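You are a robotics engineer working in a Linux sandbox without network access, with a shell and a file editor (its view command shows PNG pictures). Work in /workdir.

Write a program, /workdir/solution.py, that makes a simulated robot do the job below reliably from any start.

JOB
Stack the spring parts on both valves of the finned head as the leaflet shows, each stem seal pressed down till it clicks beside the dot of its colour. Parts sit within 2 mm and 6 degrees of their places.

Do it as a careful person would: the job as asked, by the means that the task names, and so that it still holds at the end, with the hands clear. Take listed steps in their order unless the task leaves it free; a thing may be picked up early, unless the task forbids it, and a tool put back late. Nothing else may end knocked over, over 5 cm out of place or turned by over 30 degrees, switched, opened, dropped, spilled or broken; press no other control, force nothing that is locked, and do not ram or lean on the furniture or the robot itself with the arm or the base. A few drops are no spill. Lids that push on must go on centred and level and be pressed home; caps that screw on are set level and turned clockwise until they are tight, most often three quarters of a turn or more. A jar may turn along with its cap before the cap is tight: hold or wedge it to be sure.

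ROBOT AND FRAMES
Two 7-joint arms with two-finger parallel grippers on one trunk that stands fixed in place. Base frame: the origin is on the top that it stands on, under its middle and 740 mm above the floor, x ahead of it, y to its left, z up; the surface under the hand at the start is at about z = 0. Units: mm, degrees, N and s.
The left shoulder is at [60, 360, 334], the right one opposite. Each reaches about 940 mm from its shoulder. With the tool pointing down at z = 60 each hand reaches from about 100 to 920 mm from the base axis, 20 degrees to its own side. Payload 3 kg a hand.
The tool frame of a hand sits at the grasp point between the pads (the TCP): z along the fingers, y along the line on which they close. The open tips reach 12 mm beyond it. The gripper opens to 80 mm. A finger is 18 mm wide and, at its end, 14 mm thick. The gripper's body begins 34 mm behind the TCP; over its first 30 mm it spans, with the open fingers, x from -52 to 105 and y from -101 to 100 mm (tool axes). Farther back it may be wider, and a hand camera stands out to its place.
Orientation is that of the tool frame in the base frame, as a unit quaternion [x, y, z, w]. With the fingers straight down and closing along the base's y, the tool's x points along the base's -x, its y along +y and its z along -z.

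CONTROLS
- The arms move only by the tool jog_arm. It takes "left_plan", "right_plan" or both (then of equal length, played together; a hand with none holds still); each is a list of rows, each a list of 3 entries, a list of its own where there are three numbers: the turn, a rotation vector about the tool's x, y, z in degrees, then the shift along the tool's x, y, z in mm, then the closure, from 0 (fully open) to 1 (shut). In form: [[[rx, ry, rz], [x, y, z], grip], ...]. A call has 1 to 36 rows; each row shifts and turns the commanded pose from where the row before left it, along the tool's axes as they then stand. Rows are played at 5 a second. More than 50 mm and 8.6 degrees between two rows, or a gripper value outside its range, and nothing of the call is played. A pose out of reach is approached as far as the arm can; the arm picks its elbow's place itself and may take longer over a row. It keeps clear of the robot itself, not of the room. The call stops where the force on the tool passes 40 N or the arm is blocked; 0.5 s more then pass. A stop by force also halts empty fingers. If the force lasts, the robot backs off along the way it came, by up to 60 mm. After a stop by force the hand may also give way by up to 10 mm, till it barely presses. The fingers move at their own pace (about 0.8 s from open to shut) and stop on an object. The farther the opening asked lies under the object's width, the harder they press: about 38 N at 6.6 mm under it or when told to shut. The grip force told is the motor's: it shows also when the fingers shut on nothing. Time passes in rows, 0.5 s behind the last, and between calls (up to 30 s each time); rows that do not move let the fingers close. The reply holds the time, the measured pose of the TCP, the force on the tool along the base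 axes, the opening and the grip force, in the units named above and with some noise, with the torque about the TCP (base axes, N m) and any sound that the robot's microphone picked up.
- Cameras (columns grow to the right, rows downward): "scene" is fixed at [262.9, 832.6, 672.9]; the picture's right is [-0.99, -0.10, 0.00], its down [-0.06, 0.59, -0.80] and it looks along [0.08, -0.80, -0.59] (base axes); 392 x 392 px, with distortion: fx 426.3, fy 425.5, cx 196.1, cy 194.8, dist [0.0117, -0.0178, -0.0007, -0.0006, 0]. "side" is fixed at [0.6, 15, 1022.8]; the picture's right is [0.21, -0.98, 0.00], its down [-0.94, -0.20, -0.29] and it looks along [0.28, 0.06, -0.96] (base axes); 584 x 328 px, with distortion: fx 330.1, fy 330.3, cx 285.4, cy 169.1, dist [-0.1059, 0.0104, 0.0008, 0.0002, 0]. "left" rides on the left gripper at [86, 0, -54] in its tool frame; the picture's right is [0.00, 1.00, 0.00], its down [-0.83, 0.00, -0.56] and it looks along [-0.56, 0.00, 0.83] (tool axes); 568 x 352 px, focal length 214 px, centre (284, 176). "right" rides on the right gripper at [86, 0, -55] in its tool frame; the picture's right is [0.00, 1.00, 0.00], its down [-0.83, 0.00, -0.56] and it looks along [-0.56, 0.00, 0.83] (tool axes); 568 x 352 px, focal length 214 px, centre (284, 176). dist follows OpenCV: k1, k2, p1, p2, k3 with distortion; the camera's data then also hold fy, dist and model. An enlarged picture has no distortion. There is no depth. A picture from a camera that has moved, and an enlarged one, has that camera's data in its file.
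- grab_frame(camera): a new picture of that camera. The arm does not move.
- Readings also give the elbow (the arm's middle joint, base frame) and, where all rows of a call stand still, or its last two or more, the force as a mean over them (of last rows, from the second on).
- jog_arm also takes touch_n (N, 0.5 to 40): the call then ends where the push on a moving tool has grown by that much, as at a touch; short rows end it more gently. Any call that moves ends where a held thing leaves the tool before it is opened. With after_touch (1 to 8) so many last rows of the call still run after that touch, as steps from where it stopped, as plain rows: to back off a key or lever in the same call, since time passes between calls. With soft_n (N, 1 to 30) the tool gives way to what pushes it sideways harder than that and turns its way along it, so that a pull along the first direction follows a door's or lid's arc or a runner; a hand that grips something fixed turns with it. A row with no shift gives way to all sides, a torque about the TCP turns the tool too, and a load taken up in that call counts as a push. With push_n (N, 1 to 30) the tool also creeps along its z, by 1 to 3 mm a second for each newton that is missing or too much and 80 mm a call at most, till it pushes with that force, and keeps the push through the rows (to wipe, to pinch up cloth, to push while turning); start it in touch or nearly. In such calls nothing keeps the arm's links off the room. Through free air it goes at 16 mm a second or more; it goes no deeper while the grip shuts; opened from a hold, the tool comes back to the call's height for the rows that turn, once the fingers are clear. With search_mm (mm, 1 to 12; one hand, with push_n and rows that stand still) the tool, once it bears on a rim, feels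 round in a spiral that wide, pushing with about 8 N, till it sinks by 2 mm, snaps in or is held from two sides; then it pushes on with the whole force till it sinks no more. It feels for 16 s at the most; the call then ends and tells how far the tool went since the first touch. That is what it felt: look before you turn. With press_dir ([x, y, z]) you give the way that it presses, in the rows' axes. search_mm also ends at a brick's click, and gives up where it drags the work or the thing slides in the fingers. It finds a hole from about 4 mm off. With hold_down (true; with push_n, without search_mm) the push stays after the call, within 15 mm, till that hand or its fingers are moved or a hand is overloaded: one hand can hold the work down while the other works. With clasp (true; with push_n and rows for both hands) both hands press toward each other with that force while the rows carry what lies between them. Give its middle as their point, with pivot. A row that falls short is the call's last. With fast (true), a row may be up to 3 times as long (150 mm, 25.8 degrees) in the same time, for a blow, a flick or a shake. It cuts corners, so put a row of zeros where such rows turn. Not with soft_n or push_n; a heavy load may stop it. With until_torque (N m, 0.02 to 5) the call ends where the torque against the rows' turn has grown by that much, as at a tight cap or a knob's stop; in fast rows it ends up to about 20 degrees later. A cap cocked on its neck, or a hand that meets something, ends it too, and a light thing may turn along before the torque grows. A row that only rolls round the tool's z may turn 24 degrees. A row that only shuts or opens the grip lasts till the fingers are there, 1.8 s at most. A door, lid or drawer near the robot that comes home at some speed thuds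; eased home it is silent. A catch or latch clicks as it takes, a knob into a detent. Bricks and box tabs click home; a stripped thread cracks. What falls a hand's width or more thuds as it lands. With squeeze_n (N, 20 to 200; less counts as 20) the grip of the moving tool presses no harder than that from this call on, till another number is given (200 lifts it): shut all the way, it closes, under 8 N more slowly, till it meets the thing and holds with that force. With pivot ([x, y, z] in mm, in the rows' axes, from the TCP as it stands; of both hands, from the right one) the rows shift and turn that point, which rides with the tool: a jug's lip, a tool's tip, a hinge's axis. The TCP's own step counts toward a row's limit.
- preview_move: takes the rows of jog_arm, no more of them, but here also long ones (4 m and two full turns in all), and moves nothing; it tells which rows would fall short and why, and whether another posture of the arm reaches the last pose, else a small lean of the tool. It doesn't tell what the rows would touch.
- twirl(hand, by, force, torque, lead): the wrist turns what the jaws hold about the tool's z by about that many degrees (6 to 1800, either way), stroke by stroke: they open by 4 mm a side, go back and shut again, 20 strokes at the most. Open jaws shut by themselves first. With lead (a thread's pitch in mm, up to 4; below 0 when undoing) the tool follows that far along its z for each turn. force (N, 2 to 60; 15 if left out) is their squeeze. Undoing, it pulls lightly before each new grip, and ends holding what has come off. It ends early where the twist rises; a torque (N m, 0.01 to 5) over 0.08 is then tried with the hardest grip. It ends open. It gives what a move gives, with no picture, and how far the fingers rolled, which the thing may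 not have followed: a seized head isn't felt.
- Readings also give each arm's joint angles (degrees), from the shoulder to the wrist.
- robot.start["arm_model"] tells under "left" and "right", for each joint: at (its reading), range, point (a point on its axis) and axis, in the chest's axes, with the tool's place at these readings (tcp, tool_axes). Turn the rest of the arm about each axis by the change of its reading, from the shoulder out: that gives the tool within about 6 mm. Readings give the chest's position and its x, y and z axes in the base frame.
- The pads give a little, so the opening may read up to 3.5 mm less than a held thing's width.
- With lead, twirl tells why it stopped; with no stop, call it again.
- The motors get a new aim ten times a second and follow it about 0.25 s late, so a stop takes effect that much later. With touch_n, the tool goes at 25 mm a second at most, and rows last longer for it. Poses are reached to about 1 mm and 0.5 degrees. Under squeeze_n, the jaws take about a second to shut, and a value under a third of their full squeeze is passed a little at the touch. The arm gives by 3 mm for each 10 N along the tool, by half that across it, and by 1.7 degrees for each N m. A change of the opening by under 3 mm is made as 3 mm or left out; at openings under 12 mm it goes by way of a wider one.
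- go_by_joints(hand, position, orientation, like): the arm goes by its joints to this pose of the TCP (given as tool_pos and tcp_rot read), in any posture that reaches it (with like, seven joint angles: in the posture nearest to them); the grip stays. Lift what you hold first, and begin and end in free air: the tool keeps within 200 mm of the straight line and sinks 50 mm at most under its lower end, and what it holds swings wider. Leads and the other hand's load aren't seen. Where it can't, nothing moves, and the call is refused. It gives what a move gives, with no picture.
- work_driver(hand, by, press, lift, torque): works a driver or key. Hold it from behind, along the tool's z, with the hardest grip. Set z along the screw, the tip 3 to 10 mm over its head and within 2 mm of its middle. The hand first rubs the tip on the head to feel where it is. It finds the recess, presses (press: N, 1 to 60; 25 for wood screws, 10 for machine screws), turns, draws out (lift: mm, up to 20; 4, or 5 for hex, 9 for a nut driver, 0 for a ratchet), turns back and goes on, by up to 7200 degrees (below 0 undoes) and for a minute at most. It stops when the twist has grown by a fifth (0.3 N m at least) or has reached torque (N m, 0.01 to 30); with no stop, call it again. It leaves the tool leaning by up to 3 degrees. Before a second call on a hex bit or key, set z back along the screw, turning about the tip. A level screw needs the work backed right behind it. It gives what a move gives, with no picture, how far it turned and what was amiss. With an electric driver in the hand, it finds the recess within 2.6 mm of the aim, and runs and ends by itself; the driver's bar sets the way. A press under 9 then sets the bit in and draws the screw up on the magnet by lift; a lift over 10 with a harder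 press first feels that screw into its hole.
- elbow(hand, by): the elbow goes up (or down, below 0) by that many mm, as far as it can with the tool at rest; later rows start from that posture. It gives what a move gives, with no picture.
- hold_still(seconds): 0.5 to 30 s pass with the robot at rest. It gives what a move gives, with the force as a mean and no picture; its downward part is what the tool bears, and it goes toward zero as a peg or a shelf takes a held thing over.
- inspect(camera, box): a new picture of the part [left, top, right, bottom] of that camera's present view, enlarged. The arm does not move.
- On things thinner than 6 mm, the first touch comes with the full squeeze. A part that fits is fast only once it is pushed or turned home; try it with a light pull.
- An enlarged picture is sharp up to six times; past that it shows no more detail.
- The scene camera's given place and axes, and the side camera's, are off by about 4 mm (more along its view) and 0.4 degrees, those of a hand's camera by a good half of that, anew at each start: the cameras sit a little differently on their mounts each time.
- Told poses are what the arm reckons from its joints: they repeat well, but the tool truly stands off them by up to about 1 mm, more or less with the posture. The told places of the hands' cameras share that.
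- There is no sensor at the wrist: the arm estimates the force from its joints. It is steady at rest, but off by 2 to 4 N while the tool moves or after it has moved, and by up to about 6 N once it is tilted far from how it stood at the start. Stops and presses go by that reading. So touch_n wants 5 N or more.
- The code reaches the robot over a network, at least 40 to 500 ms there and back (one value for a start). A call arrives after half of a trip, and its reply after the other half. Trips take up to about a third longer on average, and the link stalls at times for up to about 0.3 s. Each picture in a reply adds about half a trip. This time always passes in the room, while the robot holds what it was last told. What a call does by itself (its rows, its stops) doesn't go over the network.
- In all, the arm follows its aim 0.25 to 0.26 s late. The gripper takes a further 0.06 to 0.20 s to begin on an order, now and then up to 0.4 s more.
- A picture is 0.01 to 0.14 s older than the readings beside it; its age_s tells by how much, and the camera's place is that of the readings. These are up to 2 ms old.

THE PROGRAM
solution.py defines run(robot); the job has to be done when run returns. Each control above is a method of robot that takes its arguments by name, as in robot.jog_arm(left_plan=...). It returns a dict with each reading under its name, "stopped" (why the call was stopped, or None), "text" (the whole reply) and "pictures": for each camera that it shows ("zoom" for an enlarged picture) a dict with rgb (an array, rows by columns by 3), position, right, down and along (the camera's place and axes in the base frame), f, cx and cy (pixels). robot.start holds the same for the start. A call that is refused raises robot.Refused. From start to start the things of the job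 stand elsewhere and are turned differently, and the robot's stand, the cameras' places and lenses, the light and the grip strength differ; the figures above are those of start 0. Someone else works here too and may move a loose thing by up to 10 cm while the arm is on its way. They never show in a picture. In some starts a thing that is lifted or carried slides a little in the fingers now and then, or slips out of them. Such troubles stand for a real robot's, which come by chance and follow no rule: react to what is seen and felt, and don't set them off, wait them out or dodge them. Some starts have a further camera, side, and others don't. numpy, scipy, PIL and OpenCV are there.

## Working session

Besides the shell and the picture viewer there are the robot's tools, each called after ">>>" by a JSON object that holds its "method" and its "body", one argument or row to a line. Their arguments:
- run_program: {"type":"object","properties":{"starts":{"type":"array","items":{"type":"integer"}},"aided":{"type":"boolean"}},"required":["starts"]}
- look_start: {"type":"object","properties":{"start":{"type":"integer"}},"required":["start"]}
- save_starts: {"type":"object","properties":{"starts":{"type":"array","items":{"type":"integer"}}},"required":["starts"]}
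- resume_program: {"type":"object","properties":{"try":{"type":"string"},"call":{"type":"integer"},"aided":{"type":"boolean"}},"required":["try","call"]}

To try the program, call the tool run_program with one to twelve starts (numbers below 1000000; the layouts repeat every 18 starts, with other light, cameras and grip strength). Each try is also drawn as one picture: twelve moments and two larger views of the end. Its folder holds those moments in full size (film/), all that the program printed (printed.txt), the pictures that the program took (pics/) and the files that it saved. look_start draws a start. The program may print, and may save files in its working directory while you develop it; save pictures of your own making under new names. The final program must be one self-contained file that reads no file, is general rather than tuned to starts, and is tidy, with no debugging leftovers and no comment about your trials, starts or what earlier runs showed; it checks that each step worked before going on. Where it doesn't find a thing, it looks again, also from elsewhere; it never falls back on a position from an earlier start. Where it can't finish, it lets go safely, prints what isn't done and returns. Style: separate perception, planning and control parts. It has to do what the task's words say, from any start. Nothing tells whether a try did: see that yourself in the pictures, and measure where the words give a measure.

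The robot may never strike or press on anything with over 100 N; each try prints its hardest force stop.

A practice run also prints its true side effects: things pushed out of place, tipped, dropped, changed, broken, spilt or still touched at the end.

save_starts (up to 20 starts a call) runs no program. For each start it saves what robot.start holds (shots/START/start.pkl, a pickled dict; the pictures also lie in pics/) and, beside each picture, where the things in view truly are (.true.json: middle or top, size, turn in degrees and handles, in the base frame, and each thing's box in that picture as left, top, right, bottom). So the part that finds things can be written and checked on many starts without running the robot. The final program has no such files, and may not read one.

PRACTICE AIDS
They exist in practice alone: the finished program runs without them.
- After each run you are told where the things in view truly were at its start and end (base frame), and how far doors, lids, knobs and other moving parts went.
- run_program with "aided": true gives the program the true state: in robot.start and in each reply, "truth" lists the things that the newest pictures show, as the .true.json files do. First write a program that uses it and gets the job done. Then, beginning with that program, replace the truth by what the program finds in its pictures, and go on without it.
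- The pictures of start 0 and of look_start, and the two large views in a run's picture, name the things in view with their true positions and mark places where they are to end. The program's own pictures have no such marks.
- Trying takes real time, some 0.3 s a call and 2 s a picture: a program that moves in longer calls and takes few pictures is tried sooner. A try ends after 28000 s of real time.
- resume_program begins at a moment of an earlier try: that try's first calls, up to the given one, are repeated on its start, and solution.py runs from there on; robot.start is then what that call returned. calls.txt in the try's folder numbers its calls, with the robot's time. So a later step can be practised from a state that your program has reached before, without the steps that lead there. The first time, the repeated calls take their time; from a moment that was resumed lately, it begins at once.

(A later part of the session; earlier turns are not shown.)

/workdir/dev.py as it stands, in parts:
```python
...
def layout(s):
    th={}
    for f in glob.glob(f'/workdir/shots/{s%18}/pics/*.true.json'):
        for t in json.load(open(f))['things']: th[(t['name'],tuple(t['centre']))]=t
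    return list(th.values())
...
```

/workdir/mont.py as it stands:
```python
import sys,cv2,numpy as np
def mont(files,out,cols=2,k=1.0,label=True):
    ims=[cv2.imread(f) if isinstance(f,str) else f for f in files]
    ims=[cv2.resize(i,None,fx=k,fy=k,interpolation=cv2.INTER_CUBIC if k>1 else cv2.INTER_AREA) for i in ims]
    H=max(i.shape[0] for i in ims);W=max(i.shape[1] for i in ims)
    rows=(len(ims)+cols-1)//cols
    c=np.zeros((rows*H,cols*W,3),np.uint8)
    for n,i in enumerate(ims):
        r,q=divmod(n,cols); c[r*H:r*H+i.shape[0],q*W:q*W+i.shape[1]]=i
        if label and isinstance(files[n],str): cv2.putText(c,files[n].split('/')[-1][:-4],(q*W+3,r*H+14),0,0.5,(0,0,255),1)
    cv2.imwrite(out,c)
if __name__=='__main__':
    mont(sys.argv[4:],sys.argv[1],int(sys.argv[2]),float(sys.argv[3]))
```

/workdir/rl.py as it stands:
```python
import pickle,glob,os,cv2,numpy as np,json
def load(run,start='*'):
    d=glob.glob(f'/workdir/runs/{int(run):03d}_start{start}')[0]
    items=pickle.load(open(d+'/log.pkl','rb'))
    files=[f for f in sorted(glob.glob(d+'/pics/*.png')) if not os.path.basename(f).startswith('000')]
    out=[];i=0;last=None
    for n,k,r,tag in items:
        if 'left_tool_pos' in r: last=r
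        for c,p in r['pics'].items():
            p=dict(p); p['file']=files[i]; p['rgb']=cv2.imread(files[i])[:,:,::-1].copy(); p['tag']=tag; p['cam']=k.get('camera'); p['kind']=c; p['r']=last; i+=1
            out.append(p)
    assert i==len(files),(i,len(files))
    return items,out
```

```bash
cd /workdir && cat src/f_job.py src/z_dev.py dev.py
```

```text
class Lookout:
    """Aims the cameras and keeps the scene up to date."""

    def __init__(self, scene):
        self.scene = scene

    def sight_head(self, arm, guess, reach):
        """The head's pose from a view of its deck, if it is within reach of the guess."""
        scene = self.scene
        screens = [(part.kind.shape, guess @ part.pose) for part in scene.stacked]
        if arm.held:
            screens.append((arm.held.kind.shape, arm.pose @ arm.held.pose))
        view = arm.zoom(guess.p, 58 + reach / 2, screens)
        head = view and fit_head(view, at_height(guess, DECK_Z), reach, 0.3 if arm.correction else 2.0)
        return view, head

    def track_head(self, arm):
        _, head = self.sight_head(arm, self.scene.head, 8)
        if not head:
            raise Mishap("the head isn't where it was")
        self.scene.head = head

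    def sight(self, arm, kind, guesses, reach, doubt, but=None):
        """The best fit of a part of this kind near the guesses, or None."""
        places = np.array([guess.p for guess in guesses])
        radius = kind.shape.extent + reach + norm(np.ptp(places, axis=0)) / 2
        view = arm.zoom(places.mean(0), radius, self.scene.screens(but))
        return view and recognise(kind, guesses, view, reach, doubt)

    def track_held(self, arm):
        """See whether the held part has slid or tilted in the fingers."""
        kind, before = arm.held.kind, arm.pose @ arm.held.pose
        guesses = [before.turned(arm.pose.R[:, 1] * tilt) for tilt in (0, -8, 8, -16, 16)]
        view = arm.zoom(before.p, kind.shape.extent + 6, self.scene.screens())
        fit = locate(kind.shape, guesses, view, 8, leeway((0.4, 0.15, 4), (1, 5, 10), arm.pose.R))
        moved = norm(fit.pose.p - before.p) > 1 or fit.pose.axis @ before.axis < np.cos(np.radians(2.5))
        if moved and fit.score > max(0.35, agreement(kind.shape, before, view) + 0.05):
            arm.held = Part(kind, arm.pose.inv() @ fit.pose)

    def sight_on_valve(self, arm, kind, colour, highest):
        """The pose of a part of this kind on the valve, from its place up to that height."""
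        heights = spread(kind.place, highest, 6)
        guesses = [pose for height in heights for pose in spun(kind.shape, Pose(self.scene.on_valve(colour, height)))]
        return self.sight(arm, kind, guesses, 4, leeway((0.2, 0.2, 4), (3, 3, 15)))

    def find_head(self, arm, view):
        for guess in head_guesses(view, self.scene.leaflet)[:4]:
            _, head = self.sight_head(arm, guess, 12)
            if head:
                return head
        return None

    def find_parts(self, arm, view, kind, count, known):
        """Add parts of this kind to the scene till it has count of them."""
        scene = self.scene
        spots, _ = Map(view, kind.stock_z).spots(kind.tint, kind.shape.radius, scene.leaflet, 7)
        for spot in spots[~on_head(view, spots, scene.head)]:
            if sum(part.kind is kind for part in scene.loose) >= count:
                break
            if any(norm((part.pose.p - spot)[:2]) < part.kind.shape.radius for part in scene.loose):
                continue
            same = [part for part in known if part.kind is kind and norm(part.pose.p - spot) < 10]
            pose = same[0].pose if same else self.sight(arm, kind, spun(kind.shape, Pose(spot)), 12,
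                                                        leeway((20, 20, 1.5), (1, 1, 15)))
            if pose:
                scene.loose.append(Part(kind, pose))

    def survey(self, arm, wanted):
        """Find the leaflet, the head and the wanted parts: a list of kinds, the next one first."""
        scene = self.scene
        known, scene.loose, head = scene.loose, [], None
        for pose in survey_poses():
            arm.go(at_height(arm.aim, max(arm.aim.p[2], pose.p[2])), pose)
            arm.settle()
            view = arm.look()
            scene.leaflet = find_leaflet(view) or scene.leaflet
            head = head or scene.leaflet and self.find_head(arm, view)
            if head:
                scene.head = head
                for kind in dict.fromkeys(wanted[::-1]):
                    self.find_parts(arm, view, kind, wanted.count(kind), known)
                if not wanted or any(part.kind is wanted[0] for part in scene.loose):
                    return
        raise Mishap(f"the {wanted[0].name if head else 'head'} can't be found")

    def calibrate(self, arm):
        """Learn where the camera truly sits, by looking at the head from several sides."""
        sightings = []
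        for group in calibration_poses(self.scene, arm.side):
            way = next(filter(None, (arm.way_to(pose, self.scene.obstacles()) for pose in group)), None)
            if way:
                arm.follow(way)
                arm.settle()
                sightings.append(self.sight_head(arm, self.scene.head, 12))
                if not sightings[-1][1]:
                    raise Mishap("the head isn't where it was")
        if len(sightings) < 4:
            raise Mishap("the head can't be seen from enough sides")
        correction, misfit = calibrate(sightings)
        if misfit > 0.45:
            raise Mishap("the head moved while it was looked at")
        arm.correction = correction


class Job:
    """The leaflet's steps, one part at a time, each with the arm that reaches across to it."""

    TRIES = 3

    def __init__(self, robot):
        self.arms = [Arm(robot, name) for name in ("right", "left")]
        self.scene = Scene()
        self.lookout = Lookout(self.scene)
        self.todo = list(STEPS)
        self.surveyed = False

    def do(self):
        for arm in self.arms:
            arm.move(at_height(arm.aim, 420))
        self.park(self.arms[1])
        while self.todo:
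            self.do_step(*self.todo[0])
            self.todo.pop(0)

    def do_step(self, kind, colour):
        for tries_left in reversed(range(self.TRIES)):
            try:
                if not self.surveyed:
                    self.survey()
                if not self.arm.held:
                    self.fetch(kind)
                self.stack(colour)
                return
            except Mishap as mishap:
                if not tries_left:
                    raise
                print(f"{mishap}: looking again")
                self.surveyed = False
                self.withdraw()

    def survey(self):
        self.withdraw()
        self.lookout.survey(self.arm, [kind for kind, _ in self.todo[bool(self.arm.held):]])
        self.surveyed = True

    def withdraw(self):
        """Take the working hand up and away from the things."""
        arm = self.arm
        if arm.aim.p[2] < 300:
            arm.move(arm.aim.shifted(Z * 45))
            way = arm.way_to(survey_poses()[0], self.scene.obstacles())
            arm.move(*way or [at_height(arm.aim, 340)])

    def park(self, arm):
        arm.move(tool_pose((480, -400 * arm.side, 500), 0))

    def take_over(self, arm):
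        if arm is not self.arm:
            self.withdraw()
            self.park(self.arm)
            self.arm = arm
            self.survey()
        if not arm.correction:
            self.lookout.calibrate(arm)

    def approach(self, kind):
        """Bring a hand over a part of this kind. Gives the part and the pose that grips it."""
        def candidates():
            parts = [part for part in self.scene.loose if part.kind is kind]
            return sorted(parts, key=lambda part: norm(part.pose.p - self.scene.head.p))

        if not candidates():
            raise Mishap(f"no {kind.name} is known")
        across = candidates()[0].pose.p[1]
        for arm in sorted(self.arms, key=lambda arm: -arm.side * across - 100 * (arm is self.arm)):
            self.take_over(arm)
            for part in candidates():
                for grasp in grasps(self.scene, part, arm.side)[:40]:
                    way = arm.way_to(grasp.shifted(Z * 45), self.scene.obstacles(), [grasp], jaw_opening(kind))
                    if way:
                        arm.opening = jaw_opening(kind)
                        arm.follow(way)
                        return part, grasp
        raise Mishap(f"no hand can get at the {kind.name}")

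    def fetch(self, kind):
        part, grasp = self.approach(kind)
        arm = self.arm
        arm.settle()
        pose = self.lookout.sight(arm, kind, spun(kind.shape, at_height(part.pose, kind.stock_z)), 8,
                                  leeway((20, 20, 0.3), (1, 1, 15)), but=part)
        self.scene.loose.remove(part)
        if not pose:
            raise Mishap(f"the {kind.name} isn't where it was")
        grasp = grasp.shifted(pose.p - part.pose.p)
        arm.go(grasp.shifted(Z * 25), grasp, touch_n=8)
        arm.set_jaws(0)
        arm.settle()
        if not arm.grips(kind):
            arm.set_jaws(jaw_opening(kind))
            raise Mishap(f"the fingers missed the {kind.name}")
        seated = arm.pose.inv() @ Pose(pose.p, swing(pose.axis, Z) @ pose.R)
        arm.held = Part(kind, seated.shifted(-Y * seated.p[1]))
        arm.go(arm.aim.shifted(Z * 45))

    def carry(self, colour):
        """Bring the held part over the valve. Gives the tool's yaw there."""
        arm, scene, kind = self.arm, self.scene, self.arm.held.kind
        for yaw in place_yaws(scene, arm.held, colour, arm.side):
            over, home = (holding_at(arm.held, scene.on_valve(colour, height), yaw)
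                          for height in (hover_height(kind), kind.place))
            way = arm.way_to(over, scene.obstacles(), [home])
            if way:
                arm.follow(way)
                return yaw
        raise Mishap(f"there is no way to the valve for the {kind.name}")

    def stack(self, colour):
        arm, scene, kind = self.arm, self.scene, self.arm.held.kind
        yaw = self.carry(colour)
        arm.settle()
        self.lookout.track_held(arm)
        self.lookout.track_head(arm)

        def holding(height):
            return holding_at(arm.held, scene.on_valve(colour, height), yaw)

        def left_to_go():
            return arm.pose.p[2] - holding(release_height(arm.held)).p[2]

        arm.go(holding(hover_height(kind)), holding(kind.entry + 4), touch_n=7)
        arm.settle()
        arm.go(holding(kind.entry + 3))
        arm.move(holding(release_height(arm.held)), touch_n=14)
        if kind in SEALS.values():
            heard = arm.push(25, 2.4).get("heard")
            if not heard:
                heard = arm.push(30, 2, search_mm=2).get("heard")
        elif left_to_go() > kind.drop:
            arm.push(8, 1, search_mm=3)
        arm.let_go()
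        arm.go(at_height(arm.aim, DECK_Z + 100))
        arm.settle()
        self.lookout.track_head(arm)
        pose = self.lookout.sight_on_valve(arm, kind, colour, kind.place + 12)
        if not pose or norm(pose.p - scene.on_valve(colour, kind.place)) > 2 or pose.lean > 6:
            print("NOT HOME", kind.name)
        scene.stacked.append(Part(kind, scene.head.inv() @ (pose or Pose(scene.on_valve(colour, kind.place)))))

    def finish(self):
        self.withdraw()


def run(robot):
    job = Job(robot)
    try:
        job.do()
    except (Mishap, robot.Refused) as trouble:
        print(f"Giving up: {trouble}. Not done:",
              ", ".join(f"{kind.name} by the {colour} dot" for kind, colour in job.todo))
    job.finish()


# ---------------- development wrapper (not part of the final program) ----------------
import pickle as _pk, traceback as _tb, time as _tm
np.set_printoptions(suppress=True,precision=2,linewidth=200)
_T=[]
def _p(*a): _T.append(' '.join(str(x) for x in a))
class _Log:
    def __init__(s,robot):
        s.robot=robot; s.start=robot.start; s.Refused=robot.Refused; s.items=[]; s.tag=''; s.npic=0; s.prev=0; s.bad=0
    def __getattr__(s,n):
        f=getattr(s.robot,n)
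        def g(**k):
            r=f(**k)
            d={a:b for a,b in r.items() if a!='pictures'}
            d['pics']={c:{a:b for a,b in p.items() if a!='rgb'} for c,p in r['pictures'].items()}
            s.items.append((n,k,d,s.tag))
            if n=='preview_move': s.prev+=1; s.bad+='every row is in reach' not in r['text']
            elif s.prev: 
                if s.bad: _p('    previews',s.prev,'failed',s.bad)
                s.prev=s.bad=0
            if n=='jog_arm':
                h='left' if 'left_plan' in k else 'right'
                o={a:b for a,b in k.items() if not a.endswith('plan') and a!='press_dir'}
                if r['stopped'] or 'push_n' in o or r.get('heard') or o.get('touch_n')==14:
                    _p('    #%d'%len(s.items),h,o,r[h+'_tool_pos'],'F',r[h+'_contact_force'],'w',r[h+'_grip_width'],(r['stopped'] or '')[:110],r.get('heard') or '')
            return r
        return g
_LOG=[None]
def _n(): return '#%d'%len(_LOG[0].items)
def _wrap(cls,name,before=None,after=None):
    f=getattr(cls,name)
    def g(*a,**k):
        if before: before(*a,**k)
        r=f(*a,**k)
        if after: after(r,*a,**k)
        return r
    setattr(cls,name,g)
_recognise=recognise
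_FITS=[]
def recognise(kind,guesses,view,reach,doubt,*a,**k):
    r=_recognise(kind,guesses,view,reach,doubt,*a,**k)
    f=_last[0]
    _FITS.append((len(_LOG[0].items),kind.name,f.pose.p,f.pose.R,view.camera.p,view.camera.R))
    _p('  ',_n(),'fit',kind.name,'OK' if r else 'no','s %.2f t %.2f'%(f.score,tint_of(kind,f.pose,view)),f.pose.p,'d',f.pose.p-guesses[0].p,'lean %.1f'%f.pose.lean,'px %.1f'%view.scale(f.pose.p))
    return r
_locate=locate; _last=[None]
def locate(*a,**k):
    _last[0]=_locate(*a,**k); return _last[0]
_fit_head=fit_head
def fit_head(view,guess,*a,**k):
    r=_fit_head(view,guess,*a,**k); f=_last[0]
    _FITS.append((len(_LOG[0].items),'head',f.pose.p,f.pose.R,view.camera.p,view.camera.R))
    _p('  ',_n(),'head','OK' if r else 'no','s %.2f'%f.score,f.pose.p,'%.2f'%bearing(f.pose.R[:,0]),'px %.1f'%view.scale(f.pose.p))
    return r
_calibrate=calibrate
def calibrate(s):
    c,m=_calibrate(s); _p('   calibration',c.p,rotvec(c.R),'%.2f'%m); return c,m
def _init(s,*a): Exception.__init__(s,*a); _p('!! MISHAP',_n(),*a)
Mishap.__init__=_init
_wrap(Job,'do_step',lambda s,k,c:_p('STEP',k.name,c,_n(),'t',[i[2]['time'] for i in _LOG[0].items if 'time' in i[2]][-1:]))
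_wrap(Job,'survey',lambda s:_p(' survey',s.arm.name,_n()))
_wrap(Job,'approach',None,lambda r,s,k:_p(' grasp',s.arm.name,r[1].p,'yaw %.0f'%yaw_of(r[1],s.arm.side),'tilt %.0f'%(180-r[1].lean)))
_wrap(Job,'carry',None,lambda r,s,*k:_p(' carry yaw',r,'w',s.arm.width,'inhand',s.arm.held.pose.p))
_wrap(Lookout,'track_held',None,lambda r,s,a:_p('   ',_n(),'held s %.2f'%_last[0].score,(a.pose.inv()@_last[0].pose).p,'tilt',rotvec(swing(-Z,(a.pose.inv()@_last[0].pose).axis))[:2],'kept',a.held.pose.p))
_run=run
def run(robot):
    _LOG[0]=L=_Log(robot); t0=_tm.time()
    try: _run(L)
    except Exception: _p(_tb.format_exc()); print('CRASH',_tb.format_exc()[-600:])
    finally:
        _p('END real %.0f s cpu %.0f s'%(_tm.time()-t0,_tm.process_time()),_n())
        open('trace.txt','w').write('\n'.join(_T)+'\n'); _pk.dump(L.items,open('log.pkl','wb')); _pk.dump(_FITS,open('fits.pkl','wb'))
import glob,os
_src=''.join(open(f).read() for f in sorted(glob.glob('/workdir/src/[a-y]_*.py')))
exec(compile(_src,'/workdir/_all.py','exec'))
open('/workdir/_all.py','w').write(_src)
import rl,mont
np.set_printoptions(suppress=True,precision=2,linewidth=200)
def corr(m): return Pose(m[:3],turn(m[3:6]))
def overlay(view,items,k=1,crop=None):
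    im=cv2.resize(view.rgb[:,:,::-1].clip(0,255).astype(np.uint8),None,fx=k,fy=k,interpolation=cv2.INTER_CUBIC)
    for shape,pose in items:
        _,uv,_=visible_edges(shape,pose,view)
        for u in uv: cv2.circle(im,tuple(np.rint(((u+.5)*k-.5)*16).astype(int)),12,(255,0,255),-1,cv2.LINE_AA,4)
    if crop is not None:
        c=(view.project(items[0][1].p)*k).astype(int); r=int(crop*view.f/view.depth(items[0][1].p)*k)
        im=cv2.copyMakeBorder(im,r,r,r,r,0)[c[1]:c[1]+2*r,c[0]:c[0]+2*r]
        im=cv2.resize(im,(400,400),interpolation=cv2.INTER_AREA)
    return im
import json
def layout(s):
    th={}
    for f in glob.glob(f'/workdir/shots/{s%18}/pics/*.true.json'):
        for t in json.load(open(f))['things']: th[(t['name'],tuple(t['centre']))]=t
    return list(th.values())
import pickle, pic
class Run:
    def __init__(s,run,start):
        s.d=glob.glob(f'/workdir/runs/{int(run):03d}_start{start}')[0]; s.it=pickle.load(open(s.d+'/log.pkl','rb')); s.fs=pic.files(run,start)
        s.fits=pickle.load(open(s.d+'/fits.pkl','rb'))
        s.cal={}; arm=None
        for l in open(s.d+'/trace.txt'):
            if l.startswith(' survey'): arm=l.split()[1]
            if 'calibration' in l:
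                x=[float(t) for t in l.replace('[',' ').replace(']',' ').split()[1:7]]; s.cal[arm]=corr(np.array(x))
    def tool(s,n,h):
        r=next(i[2] for i in s.it[n-1::-1] if h+'_tool_pos' in i[2])
        return Pose(r[h+'_tool_pos'],Rotation.from_quat(r[h+'_tcp_rot']).as_matrix()),r[h+'_grip_width']
    def view(s,n,screens=()):
        name,k,r,_=s.it[n-1]; p=dict(list(r['pics'].values())[0]); p['rgb']=cv2.imread(s.fs[n])[:,:,::-1]; h=k['camera']
        t,w=s.tool(n,h); v=View(p,s.cal.get(h,Pose()),[(Boxes(finger_boxes(w)),t)]+list(screens)); v.tool=t; return v
```

View /workdir/start0/pics/000_scene.png

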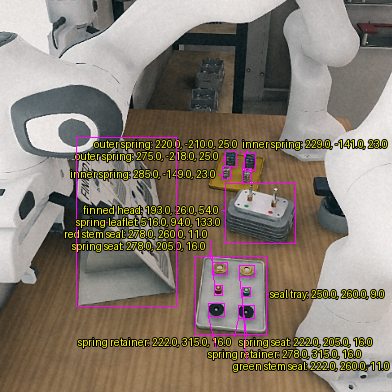

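```bash
cd /workdir && ls runs | tail -30 && cat runs/017_start5/trace.txt | head -150 && cat calls.py pic.py t_h.py
```

```text
003_start0
004_start9
005_start9
006_start9
007_start1
008_start2
009_start0
009_start13
009_start15
009_start3
009_start6
009_start9
010_start2
011_start2
012_start2
013_start2
014_start2
015_start2
016_start0
016_start1
016_start2
017_start0
017_start3
017_start4
017_start5
017_start6
017_start7
017_start8
017_start9
018_start2
STEP spring seat red #3 t [4.4]
 survey right #3
   #7 head OK s 0.90 [311.39   1.66  59.71] 106.98 px 2.7
   #8 fit spring retainer OK s 0.65 t 0.32 [272.85 265.38  16.02] d [-1.15 -2.62  0.52] lean 0.4 px 3.1
   #9 fit spring retainer OK s 0.68 t 0.29 [329.07 265.59  16.02] d [-0.93 -2.41  0.52] lean 0.4 px 3.0
   #10 fit outer spring OK s 0.69 t 0.41 [ 252.24 -259.35   25.67] d [2.24 0.65 0.67] lean 0.3 px 3.3
   #11 fit outer spring OK s 0.69 t 0.39 [ 308.36 -256.46   25.74] d [2.36 1.54 0.74] lean 0.3 px 3.1
   #12 fit inner spring OK s 0.63 t 0.44 [ 304.85 -186.49   22.73] d [-1.15  1.51  0.23] lean 0.7 px 3.1
   #13 fit inner spring OK s 0.57 t 0.44 [ 248.72 -189.83   22.62] d [0.72 0.17 0.12] lean 0.5 px 3.2
   #14 fit green stem seal OK s 0.64 t 0.81 [272.95 210.31  11.15] d [0.95 4.31 0.15] lean 0.2 px 3.1
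   #15 fit red stem seal OK s 0.69 t 0.70 [329.19 210.45  11.27] d [-0.81  0.45  0.27] lean 0.2 px 3.0
   #16 fit spring seat OK s 0.77 t 0.30 [272.96 154.89  16.34] d [0.96 2.89 0.84] lean 0.4 px 3.1
   #17 fit spring seat OK s 0.83 t 0.27 [329.1  155.04  16.41] d [1.1  3.04 0.91] lean 0.5 px 3.0
   #21 head OK s 0.93 [311.11   1.2   59.5 ] 106.98 px 2.6
   #25 head OK s 0.89 [310.52   1.02  59.22] 106.94 px 2.6
   #29 head OK s 0.89 [310.85   0.71  59.66] 106.93 px 2.7
   #33 head OK s 0.87 [310.22   0.77  59.99] 107.01 px 2.7
   #37 head OK s 0.90 [310.4    1.38  59.91] 106.99 px 2.7
   calibration [-0.65 -0.48  1.32] [0.11 0.06 0.1 ] 0.07
 grasp right [329.1  155.04  24.41] yaw 210 tilt 0
   #42 fit spring seat no s 0.70 t 0.06 [328.43 154.11  15.82] d [-0.67 -0.93  0.32] lean 0.3 px 7.5
!! MISHAP #42 the spring seat isn't where it was
 survey right #45
   #49 head OK s 0.93 [310.78   1.56  58.02] 106.90 px 2.7
   #50 fit spring seat OK s 0.82 t 0.27 [328.36 154.53  16.1 ] d [0.36 4.53 0.6 ] lean 0.3 px 3.0
 grasp right [328.36 154.53  24.1 ] yaw 210 tilt 0
   #55 fit spring seat OK s 0.70 t 0.09 [328.1  154.12  15.91] d [-0.26 -0.4   0.41] lean 0.4 px 7.5
 carry yaw 150 w 29.7 inhand [-0.37  0.    7.59]
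    #63 held s 0.65 [-0.12  0.29  7.47] tilt [-0.88 -0.58] kept [-0.37  0.    7.59]
   #64 head OK s 0.89 [310.76   0.95  58.1 ] 106.91 px 2.8
    #68 right {'touch_n': 14} [302.7, 29.5, 79.8] F [-3.7, -0.2, 7.2] w 29.7  
   #73 head OK s 0.89 [310.9    0.94  58.05] 106.90 px 2.8
   #74 fit spring seat OK s 0.82 t 0.27 [302.7   28.69  60.69] d [0.23 0.   0.14] lean 0.6 px 6.7
STEP spring seat green #74 t [123.3]
 grasp right [272.96 154.89  24.34] yaw 135 tilt 0
   #79 fit spring seat OK s 0.79 t 0.22 [272.26 154.04  15.84] d [-0.7  -0.85  0.34] lean 0.5 px 7.5
 carry yaw 150 w 29.0 inhand [-1.07  0.    7.56]
    #87 held s 0.75 [-1.05  0.    6.9 ] tilt [-2.27 -0.41] kept [-1.07  0.    7.56]
   #88 head OK s 0.90 [310.55   1.11  58.07] 106.94 px 2.8
    #92 right {'touch_n': 14} [320.4, -26.9, 79.5] F [-2.1, 2.6, -1.3] w 29.0 stopped in row 1 (right hand): the force on the tool changed by as much as was asked; the commanded pose now l 
    #93 right {'push_n': 8, 'search_mm': 3} [313.5, -30.9, 72.8] F [-1.6, 2.2, -0.9] w 29.0 stopped in row 5 (right hand): the force on the tool passed its limit at 40 N (the readings are from after the 
   #97 head OK s 0.88 [305.87  -2.51  58.07] 104.21 px 2.8
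   #98 fit spring seat OK s 0.80 t 0.24 [312.98 -30.67  61.2 ] d [-0.01 -0.05  0.63] lean 0.0 px 6.7
STEP red stem seal red #98 t [166.2]
 grasp right [329.19 210.45  19.27] yaw 135 tilt 0
   #103 fit red stem seal OK s 0.68 t 0.72 [328.13 208.45  11.13] d [-1.07 -2.    0.13] lean 0.3 px 9.4
 carry yaw 195 w 14.2 inhand [0.37 0.   7.47]
    #111 held s 0.67 [0.42 0.29 6.25] tilt [ 1.37 -0.83] kept [0.42 0.29 6.25]
   #112 head OK s 0.87 [305.89  -2.41  58.08] 104.11 px 2.8
    #116 right {'touch_n': 14} [298.8, 26.3, 79.5] F [-2.4, 2.5, -0.4] w 14.2 stopped in row 2 (right hand): the force on the tool changed by as much as was asked; the commanded pose now l 
    #117 right {'push_n': 25} [298.9, 26.2, 78.0] F [-6.9, -5.7, 24.5] w 14.2  snap
   #121 head OK s 0.89 [306.01  -2.78  58.05] 104.25 px 2.8
   #122 fit red stem seal OK s 0.58 t 0.89 [298.91  25.32  71.18] d [ 0.04 -0.    0.13] lean 0.4 px 7.9
STEP green stem seal green #122 t [206.1]
 grasp right [272.95 210.31  19.15] yaw 135 tilt 0
   #127 fit green stem seal OK s 0.66 t 1.14 [271.75 208.63  11.14] d [-1.2  -1.68  0.14] lean 0.3 px 9.5
 carry yaw 195 w 14.2 inhand [0.05 0.   8.26]
    #135 held s 0.66 [0.18 0.23 7.58] tilt [ 0.93 -0.84] kept [0.05 0.   8.26]
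   #136 head OK s 0.89 [305.72  -2.74  58.01] 104.30 px 2.8
    #140 right {'touch_n': 14} [312.8, -30.7, 80.6] F [-2.8, 5.1, 3.1] w 14.2  
    #141 right {'push_n': 25} [312.8, -30.5, 78.5] F [-5.9, -0.7, 24.7] w 14.2  snap
   #145 head OK s 0.89 [305.59  -3.    58.03] 104.09 px 2.8
   #146 fit green stem seal OK s 0.62 t 1.43 [312.73 -31.13  71.24] d [ 0.08 -0.    0.21] lean 0.2 px 7.9
STEP inner spring red #146 t [246.5]
 survey left #150
   #154 head OK s 0.85 [305.01  -2.4   58.41] 103.86 px 2.7
   #158 head OK s 0.89 [304.85  -2.19  58.23] 103.91 px 2.6
   #162 head OK s 0.84 [305.48  -3.18  57.44] 103.96 px 2.6
   #166 head OK s 0.88 [305.55  -3.26  57.64] 103.90 px 2.7
   #170 head OK s 0.87 [305.38  -2.46  57.69] 103.84 px 2.7
   #174 head OK s 0.90 [304.81  -2.7   57.8 ] 103.90 px 2.7
   calibration [-0.07  0.57 -0.09] [ 0.03 -0.05 -0.07] 0.12
 grasp left [ 304.85 -186.49   32.73] yaw -150 tilt 0
   #179 fit inner spring OK s 0.62 t 0.44 [ 303.08 -185.63   22.42] d [-1.77  0.86 -0.08] lean 1.2 px 6.1
 carry yaw -165 w 21.1 inhand [-0.19  0.    9.48]
    #187 held s 0.45 [-0.2   0.09 11.62] tilt [0.54 9.31] kept [-0.19  0.    9.48]
   #188 head OK s 0.87 [304.89  -2.81  57.91] 103.96 px 2.8
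    #192 left {'touch_n': 14} [297.7, 25.2, 89.5] F [-2.3, 1.4, 2.1] w 21.1  
   #196 head OK s 0.86 [304.79  -3.15  57.97] 103.97 px 2.8
   #197 fit inner spring OK s 0.56 t 0.43 [297.85  24.81  78.49] d [ 0.06 -0.18 -1.99] lean 1.2 px 5.5
STEP inner spring green #197 t [332.2]
 grasp left [ 248.72 -189.83   32.62] yaw -150 tilt 0
   #202 fit inner spring OK s 0.64 t 0.45 [ 246.33 -188.47   22.47] d [-2.39  1.36 -0.03] lean 0.1 px 6.1
 carry yaw -195 w 21.1 inhand [ 0.05  0.   10.13]
    #210 held s 0.50 [ 0.05  0.16 12.08] tilt [0.02 8.89] kept [ 0.05  0.16 12.08]
   #211 head OK s 0.87 [305.01  -2.95  57.97] 104.09 px 2.8
    #215 left {'touch_n': 14} [314.3, -31.5, 92.6] F [0.8, -0.1, 1.3] w 21.1  
   #219 head OK s 0.88 [305.03  -2.85  57.9 ] 104.01 px 2.8
   #220 fit inner spring OK s 0.57 t 0.43 [311.99 -31.15  79.54] d [-0.06 -0.16 -0.86] lean 0.3 px 5.5
STEP outer spring red #220 t [367.8]
 grasp left [ 308.36 -256.46   37.74] yaw -165 tilt 0
   #225 fit outer spring OK s 0.76 t 0.41 [ 305.78 -256.26   25.02] d [-2.57  0.2   0.02] lean 0.4 px 5.3
 carry yaw -135 w 28.7 inhand [ 0.2   0.   11.48]
    #233 held s 0.74 [ 0.21  0.19 11.31] tilt [-0.12  0.04] kept [ 0.2   0.   11.48]
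   #234 head OK s 0.85 [304.81  -2.65  57.96] 103.89 px 2.8
    #238 left {'touch_n': 14} [298.3, 25.8, 91.9] F [-2.9, -1.3, 0.7] w 28.7  
   #242 head OK s 0.86 [304.98  -2.72  57.91] 103.89 px 2.8
   #243 fit outer spring OK s 0.60 t 0.44 [298.19  25.28  79.89] d [ 0.18 -0.16 -0.52] lean 1.4 px 4.9
STEP outer spring green #243 t [404.2]
 grasp left [ 252.24 -259.35   37.67] yaw -165 tilt 0
   #248 fit outer spring OK s 0.76 t 0.42 [ 249.89 -258.77   24.91] d [-2.36  0.58 -0.09] lean 0.6 px 5.3
    #254 left {} [252.0, -250.2, 151.4] F [-1.0, -0.7, -1.0] w 0.0 stopped in row 4 (left hand): the held thing left the tool; the commanded pose is now the measured one 
!! MISHAP #254 the outer spring slipped out of the fingers
 survey left #257
   #261 head OK s 0.84 [305.16  -3.14  58.02] 103.92 px 2.7
   #262 fit outer spring no s 0.27 t 0.32 [ 289.11 -271.2    24.86] d [-2.89  0.8  -0.14] lean 0.2 px 3.1
   #266 fit outer spring no s 0.21 t 0.30 [ 282.76 -261.91   25.08] d [-9.24 10.09  0.08] lean 0.5 px 3.0
   #270 fit outer spring no s 0.25 t 0.39 [ 290.48 -273.85   25.08] d [-1.52  0.15  0.08] lean 0.2 px 3.5
   #274 fit outer spring no s 0.21 t 0.33 [ 288.03 -268.23   24.94] d [-7.97  5.77 -0.06] lean 0.2 px 3.6
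   #278 fit outer spring no s 0.28 t 0.32 [ 287.12 -267.42   25.16] d [-4.88  6.58  0.16] lean 0.5 px 3.3
   #279 fit outer spring no s 0.27 t -0.01 [ 546.2  -170.01   24.87] d [-15.8   11.99  -0.13] lean 0.1 px 2.7
   #280 fit outer spring no s 0.16 t 0.02 [ 61.1  268.62  24.93] d [-0.9  -7.38 -0.07] lean 0.3 px 3.1
!! MISHAP #280 the outer spring can't be found
 survey left #280
   #284 head OK s 0.85 [305.32  -3.06  58.02] 103.96 px 2.7
   #285 fit outer spring no s 0.28 t 0.35 [ 288.77 -270.95   24.94] d [-3.23  3.05 -0.06] lean 0.1 px 3.2
   #289 fit outer spring no s 0.22 t 0.31 [ 283.14 -262.93   24.63] d [-8.86 11.07 -0.37] lean 0.3 px 3.0
   #293 fit outer spring no s 0.24 t 0.39 [ 290.45 -273.8    25.02] d [-1.55  0.2   0.02] lean 0.5 px 3.5
   #297 fit outer spring no s 0.21 t 0.32 [ 288.7  -266.25   25.09] d [-7.3   7.75  0.09] lean 0.2 px 3.5
   #301 fit outer spring no s 0.28 t 0.33 [ 287.06 -266.71   25.39] d [-4.94  7.29  0.39] lean 0.8 px 3.4
   #302 fit outer spring no s 0.15 t 0.02 [ 59.7  270.98  24.97] d [-0.3  -7.02 -0.03] lean 0.2 px 3.0
!! MISHAP #302 the outer spring can't be found
END real 568 s cpu 17 s #302
import sys,pickle,glob,numpy as np
d=glob.glob(f'/workdir/runs/{int(sys.argv[1]):03d}_start{sys.argv[2]}')[0]
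it=pickle.load(open(d+'/log.pkl','rb'))
for i in range(int(sys.argv[3]),min(len(it),int(sys.argv[4]))+1):
    n,k,r,_=it[i-1]
    h='left' if 'left_plan' in k else 'right' if 'right_plan' in k else (sys.argv[5] if len(sys.argv)>5 else 'right')
    o={a:(b if not a.endswith('plan') else '%d rows sum %s g%.2f'%(len(b),np.round(np.sum([x[1] for x in b],0),1),b[-1][2])) for a,b in k.items() if a not in('box','press_dir')}
    if n=='preview_move': print(i,n,o,r['text'][:260].replace('\n',' '))
    else: print(i,n,o,r.get('time'),r.get(h+'_tool_pos'),'F',r.get(h+'_contact_force'),'w',r.get(h+'_grip_width'),r.get(h+'_gripper_force'),r.get('stopped'),r.get('heard') or '')
# pic.py run start out cols k call1 call2 ... : montage of the pictures taken by those calls
import sys,glob,os,pickle,mont
def files(run,start):
    d=glob.glob(f'/workdir/runs/{int(run):03d}_start{start}')[0]
    it=pickle.load(open(d+'/log.pkl','rb'))
    fs=[f for f in sorted(glob.glob(d+'/pics/*.png'),key=lambda f:int(os.path.basename(f).split('_')[0])) if not os.path.basename(f).startswith('000')]
    m={};i=0
    for n,(name,k,r,_) in enumerate(it,1):
        for c in r['pics']: m[n]=fs[i]; i+=1
    return m
if __name__=='__main__':
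    m=files(sys.argv[1],sys.argv[2])
    mont.mont([m[int(c)] for c in sys.argv[6:]],sys.argv[3],int(sys.argv[4]),float(sys.argv[5]))

def run(robot):
    _LOG[0]=L=_Log(robot)
    try:
        A,B=Arm(L,'right'),Arm(L,'left')
        for a in (A,B): a.move(at_height(a.aim,420))
        for a in (B,A): a.move(tool_pose((400,-250*a.side,400),0))
        def pv(a,stops):
            return L.preview_move(**a.plan(path(a.aim,stops,a.side,60,12)))['text'][:200]
        for x,z in ((300,240),(340,240),(340,300),(380,340)):
            for a in (A,B):
                print(a.name,x,z,[ (yaw,'ok' if 'every' in t else t[22:90]) for yaw in (0,45,90,135,180) for t in [pv(a,[tool_pose((x,-60*a.side,z),yaw*a.side).turned(X*90*a.side)])]])
        M=vec(340,0,300)
        A.opening=29; B.opening=43
        pa=tool_pose(M-Y*9,135).turned(X*90)
        print(A.move(pa),A.pose.p,L.items[-1][2]['right_joint angles'])
        for yaw in (-135,-45):
            pb=tool_pose(M+Y*8,yaw).turned(-X*90)
            print(yaw,'dot',pa.R[:,1]@pb.R[:,1])
            print(B.move(pb.shifted(Y*70)),B.pose.p,L.items[-1][2]['left_joint angles'])
            if abs(pa.R[:,1]@pb.R[:,1])<.1:
                print(pv(B,[pb]))
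                print(B.move(pb,touch_n=8),B.pose.p,L.items[-1][2]['text'][-300:])
                B.set_jaws(29); print(B.width)
                L.grab_frame(camera='scene'); L.grab_frame(camera='left'); L.grab_frame(camera='right')
                A.set_jaws(43)
                print(A.move(pa.shifted(-Y*70)),A.pose.p)
                break
    finally:
        _pk.dump(L.items,open('log.pkl','wb'))
```

```bash
cd /workdir && python - <<'E'
import pickle,glob,re,collections
c=collections.Counter(); ex={}
for f in glob.glob('runs/01[678]*/log.pkl'):
    for n,k,r,_ in pickle.load(open(f,'rb')):
        if n=='preview_move':
            t=re.sub(r'-?\d+\.?\d*','N',r['text']); c[t]+=1; ex[t]=r
for t,n in c.most_common(14): print(n,ex[t]['text'][:520].replace('\n',' | ')); print()
print(ex[t].keys())
E
grep -h "MISHAP\|previews" runs/017_start6/trace.txt; cat runs/017_start6/printed.txt
```

```text
354 every row is in reach

69 left hand would fall short: row 6, 7, 8 (row 6: the arm would meet the other arm; short by 47.0 mm and 0.0 degrees; another posture of the arm reaches the last pose)

63 left hand would fall short: row 1 (row 1: the arm would meet the other arm; short by 65.0 mm and 0.0 degrees; another posture of the arm reaches the last pose)

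27 left hand would fall short: row 8, 9 (row 8: the arm would meet the robot's body; short by 66.0 mm and 0.0 degrees; no clear posture reaches the last pose from here)

26 left hand would fall short: row 2, 3 (row 2: the arm would meet the other arm; short by 34.0 mm and 0.0 degrees; another posture of the arm reaches the last pose)

25 left hand would fall short: row 3, 4, 5, 6, 7 (row 3: the arm would meet the other arm; short by 52.0 mm and 14.0 degrees; no clear posture reaches the last pose from here)

25 left hand would fall short: row 4, 5, 6, 7 (row 4: the arm would meet the other arm; short by 20.0 mm and 2.0 degrees; another posture of the arm reaches the last pose)

16 right hand would fall short: row 7, 8 (row 7: the arm would meet the robot's body; short by 83.0 mm and 0.0 degrees; another posture of the arm reaches the last pose)

15 left hand would fall short: row 7, 8 (row 7: the arm would meet the other arm; short by 55.0 mm and 0.0 degrees; no clear posture reaches the last pose from here; it does with the tool turned by [-15.0, 26.0, 0.0] degrees about the base axes)

14 left hand would fall short: row 2, 3, 4 (row 2: the arm would meet the other arm; short by 77.0 mm and 20.0 degrees; no clear posture reaches the last pose from here)

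10 left hand would fall short: row 2, 3, 4 (row 2: the arm would meet the other arm; short by 88.0 mm and 23.0 degrees; no clear posture reaches the last pose from here; it does with the tool turned by [-15.0, 26.0, 0.0] degrees about the base axes)

10 left hand would fall short: row 5, 6 (row 5: the arm would meet the other arm; short by 35.0 mm and 0.0 degrees; no clear posture reaches the last pose from here)

9 left hand would fall short: row 6, 7 (row 6: the arm would meet the robot's body; short by 42.0 mm and 0.0 degrees; no clear posture reaches the last pose from here; it does with the tool turned by [-21.0, 21.0, 0.0] degrees about the base axes)

8 right hand would fall short: row 4, 5, 6 (row 4: the arm would meet the robot's body; short by 64.0 mm and 0.0 degrees; another posture of the arm reaches the last pose)

dict_keys(['stopped', 'text', 'right hand would fall short', 'pics'])
    previews 2 failed 1
!! MISHAP #249 there is no way to the valve for the inner spring
    previews 51 failed 51
    previews 2 failed 1
    previews 103 failed 102
there is no way to the valve for the inner spring: looking again
```

```bash
cd /workdir && python - <<'E'
from dev import *
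for s in range(18):
    L=layout(s); o={}
    for t in L:
        if t['name'] in('finned head','seal tray','spring tray','spring leaflet'): o[t['name']]=(t['centre'][:2],t.get('turn'),)
    print(s,o)
print(L[0])
E
```

```text
0 {'finned head': ([193.0, 26.0], None), 'spring leaflet': ([516.0, 94.0], None), 'seal tray': ([250.0, 260.0], None)}
1 {'finned head': ([283.0, -3.0], None), 'spring leaflet': ([556.0, -34.0], None)}
2 {'finned head': ([314.0, 0.0], None), 'spring leaflet': ([548.0, -49.0], None), 'spring tray': ([304.0, -267.0], None), 'seal tray': ([300.0, 210.0], None)}
3 {'finned head': ([321.0, -95.0], None), 'spring leaflet': ([561.0, -68.0], None), 'spring tray': ([306.0, -332.0], None), 'seal tray': ([301.0, 111.0], None)}
4 {'finned head': ([261.0, -9.0], None), 'spring leaflet': ([574.0, 79.0], None), 'seal tray': ([300.0, 210.0], None)}
5 {'finned head': ([310.0, 2.0], None), 'spring leaflet': ([565.0, -86.0], None), 'seal tray': ([300.0, 210.0], None), 'spring tray': ([277.0, -222.0], None)}
6 {'finned head': ([309.0, -42.0], None), 'spring leaflet': ([536.0, -36.0], None), 'spring tray': ([272.0, -320.0], None), 'seal tray': ([250.0, 160.0], None)}
7 {'finned head': ([282.0, -105.0], None), 'spring leaflet': ([521.0, -174.0], None), 'spring tray': ([285.0, -311.0], None), 'seal tray': ([300.0, 110.0], None)}
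8 {'finned head': ([259.0, 8.0], None), 'spring leaflet': ([564.0, -18.0], None), 'seal tray': ([300.0, 210.0], None), 'spring tray': ([279.0, -215.0], None)}
9 {'finned head': ([171.0, -98.0], None), 'spring leaflet': ([541.0, -98.0], None), 'spring tray': ([246.0, -352.0], None)}
10 {'finned head': ([306.0, -11.0], None), 'spring leaflet': ([528.0, -74.0], None), 'spring tray': ([255.0, -240.0], None), 'seal tray': ([250.0, 210.0], None)}
11 {'finned head': ([326.0, -25.0], None), 'spring leaflet': ([561.0, 57.0], None), 'seal tray': ([291.0, 211.0], None), 'spring tray': ([287.0, -242.0], None)}
12 {'finned head': ([250.0, -101.0], None), 'spring leaflet': ([569.0, -214.0], None), 'seal tray': ([298.0, 111.0], None), 'spring tray': ([290.0, -352.0], None)}
13 {'finned head': ([185.0, -19.0], None), 'spring leaflet': ([477.0, -84.0], None), 'seal tray': ([250.0, 210.0], None)}
14 {'finned head': ([185.0, 61.0], None), 'spring leaflet': ([515.0, 98.0], None), 'seal tray': ([257.0, 261.0], None), 'spring tray': ([273.0, -218.0], None)}
15 {'finned head': ([330.0, -39.0], None), 'spring leaflet': ([539.0, -65.0], None), 'spring tray': ([319.0, -296.0], None), 'seal tray': ([303.0, 157.0], None)}
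16 {'finned head': ([335.0, -38.0], None), 'spring leaflet': ([572.0, 51.0], None), 'spring tray': ([313.0, -258.0], None), 'seal tray': ([296.0, 207.0], None)}
17 {'finned head': ([263.0, -110.0], None), 'spring leaflet': ([495.0, -97.0], None), 'spring tray': ([277.0, -347.0], None), 'seal tray': ([250.0, 110.0], None)}
{'name': 'finned head', 'centre': [263.0, -110.0, 54.0], 'size': [150.0, 120.0, 107.0], 'yaw': 152.0, 'tilt': 0, 'foot_top_z': [0.0, 107.0]}
```

```bash
cd /workdir && grep -n "grasp left\|MISHAP\|carry" runs/017_start6/trace.txt | tail -12; python calls.py 17 6 190 204 left | cut -c1-330; python - <<'E'
import pickle
it=pickle.load(open('/workdir/runs/017_start6/log.pkl','rb'))
r=it[196][2]
for k in r:
    if 'joint' in k or 'elbow' in k or 'pos' in k: print(k,r[k])
E
```

```text
53: carry yaw 180 w 14.0 inhand [0.3  0.   7.89]
72: grasp left [ 278.56 -276.59   32.53] yaw -180 tilt 0
74: carry yaw -180 w 21.2 inhand [0.24 0.   9.62]
82: grasp left [ 232.72 -309.12   32.41] yaw -180 tilt 0
84:!! MISHAP #249 there is no way to the valve for the inner spring
89: carry yaw -210 w 21.2 inhand [0.39 0.   9.97]
96: grasp left [ 319.01 -333.91   38.25] yaw -180 tilt 0
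98: carry yaw -150 w 29.2 inhand [-0.41  0.   11.84]
106: grasp left [ 273.01 -365.83   38.29] yaw -180 tilt 8
108: carry yaw -135 w 29.2 inhand [ 1.86  0.   11.78]
119: carry yaw 180 w 27.6 inhand [ 0.14  0.   10.22]
128: carry yaw 180 w 27.6 inhand [0.39 0.   9.69]
190 preview_move {'left_plan': '5 rows sum [-75.8 296.  123.9] g0.64'} every row is in reach
191 jog_arm {'left_plan': '7 rows sum [  4.3 296.   27.2] g0.57'} 270.3 [312.1, -308.8, 129.7] F [-1.6, 0.4, -0.3] w 34.0 0.1 None 
192 jog_arm {'left_plan': '4 rows sum [-80.    0.   52.2] g0.57', 'touch_n': 9} 277.1 [232.7, -309.7, 77.7] F [-0.4, -1.8, 0.9] w 34.0 0.1 None 
193 hold_still {'seconds': 0.6} 278.4 [232.8, -309.7, 77.8] F [-0.3, -1.7, 1.1] w 34.0 0.2 None 
194 inspect {'camera': 'left'} None None F None w None None None 
195 jog_arm {'left_plan': '2 rows sum [-4.6 -3.3 45.3] g0.57', 'touch_n': 8} 281.6 [227.7, -306.5, 32.8] F [-1.0, -1.1, 0.8] w 34.0 0.0 None 
196 jog_arm {'left_plan': '2 rows sum [0. 0. 0.] g1.00'} 283.0 [227.7, -306.4, 32.5] F [-1.0, -0.7, 0.3] w 21.2 41.4 None 
197 hold_still {'seconds': 0.6} 284.4 [227.8, -306.5, 32.5] F [-1.2, -1.1, 0.4] w 21.2 40.9 None 
198 jog_arm {'left_plan': '2 rows sum [  0.1   0.1 -45. ] g1.00'} 285.6 [228.6, -306.1, 77.6] F [0.2, -1.4, -0.5] w 21.2 41.1 None 
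199 preview_move {'left_plan': '4 rows sum [  46.5 -242.1  -13.3] g1.00'} left hand would fall short: row 1 (row 1: the arm would meet the other arm; short by 23.0 mm and 0.0 degrees; another posture of the arm reaches the last pose)
200 preview_move {'left_plan': '6 rows sum [  46.5 -242.1  -13.3] g1.00'} left hand would fall short: row 1, 2 (row 1: the arm would meet the other arm; short by 39.0 mm and 0.0 degrees; another posture of the arm reaches the last pose)
201 preview_move {'left_plan': '7 rows sum [  46.5 -242.1  -13.3] g1.00'} left hand would fall short: row 1, 2 (row 1: the arm would meet the other arm; short by 87.0 mm and 0.0 degrees; another posture of the arm reaches the last pose)
202 preview_move {'left_plan': '4 rows sum [ 107.4 -221.3  -13.2] g1.00'} left hand would fall short: row 1 (row 1: the arm would meet the other arm; short by 23.0 mm and 0.0 degrees; another posture of the arm reaches the last pose)
203 preview_move {'left_plan': '6 rows sum [ 107.4 -221.3  -13.2] g1.00'} left hand would fall short: row 1, 2 (row 1: the arm would meet the other arm; short by 39.0 mm and 0.0 degrees; another posture of the arm reaches the last pose)
204 preview_move {'left_plan': '7 rows sum [ 107.4 -221.3  -13.2] g1.00'} left hand would fall short: row 1, 2 (row 1: the arm would meet the other arm; short by 87.0 mm and 0.0 degrees; another posture of the arm reaches the last pose)
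left_tool_pos [227.8, -306.5, 32.5]
left_joint angles [37.9, 63.0, 47.5, 88.7, -54.7, 53.7, -76.4]
left_elbow [265.0, 124.1, 428.0]
right_tool_pos [479.7, -399.2, 500.0]
right_joint angles [-42.2, -28.6, 28.1, 118.6, 13.1, 87.3, -17.9]
right_elbow [21.1, -273.0, 645.9]
chest position [0.1, -0.1, 333.9]
```

```bash
cd /workdir && ls runs/017_start6/film && python mont.py v/a.png 2 1.6 $(ls runs/017_start6/film/* | sed -n '8p;9p')
```

```text
00_0s.png
01_24s.png
02_50s.png
03_78s.png
04_104s.png
05_136s.png
06_173s.png
07_216s.png
08_270s.png
09_358s.png
10_449s.png
11_526s.png
```

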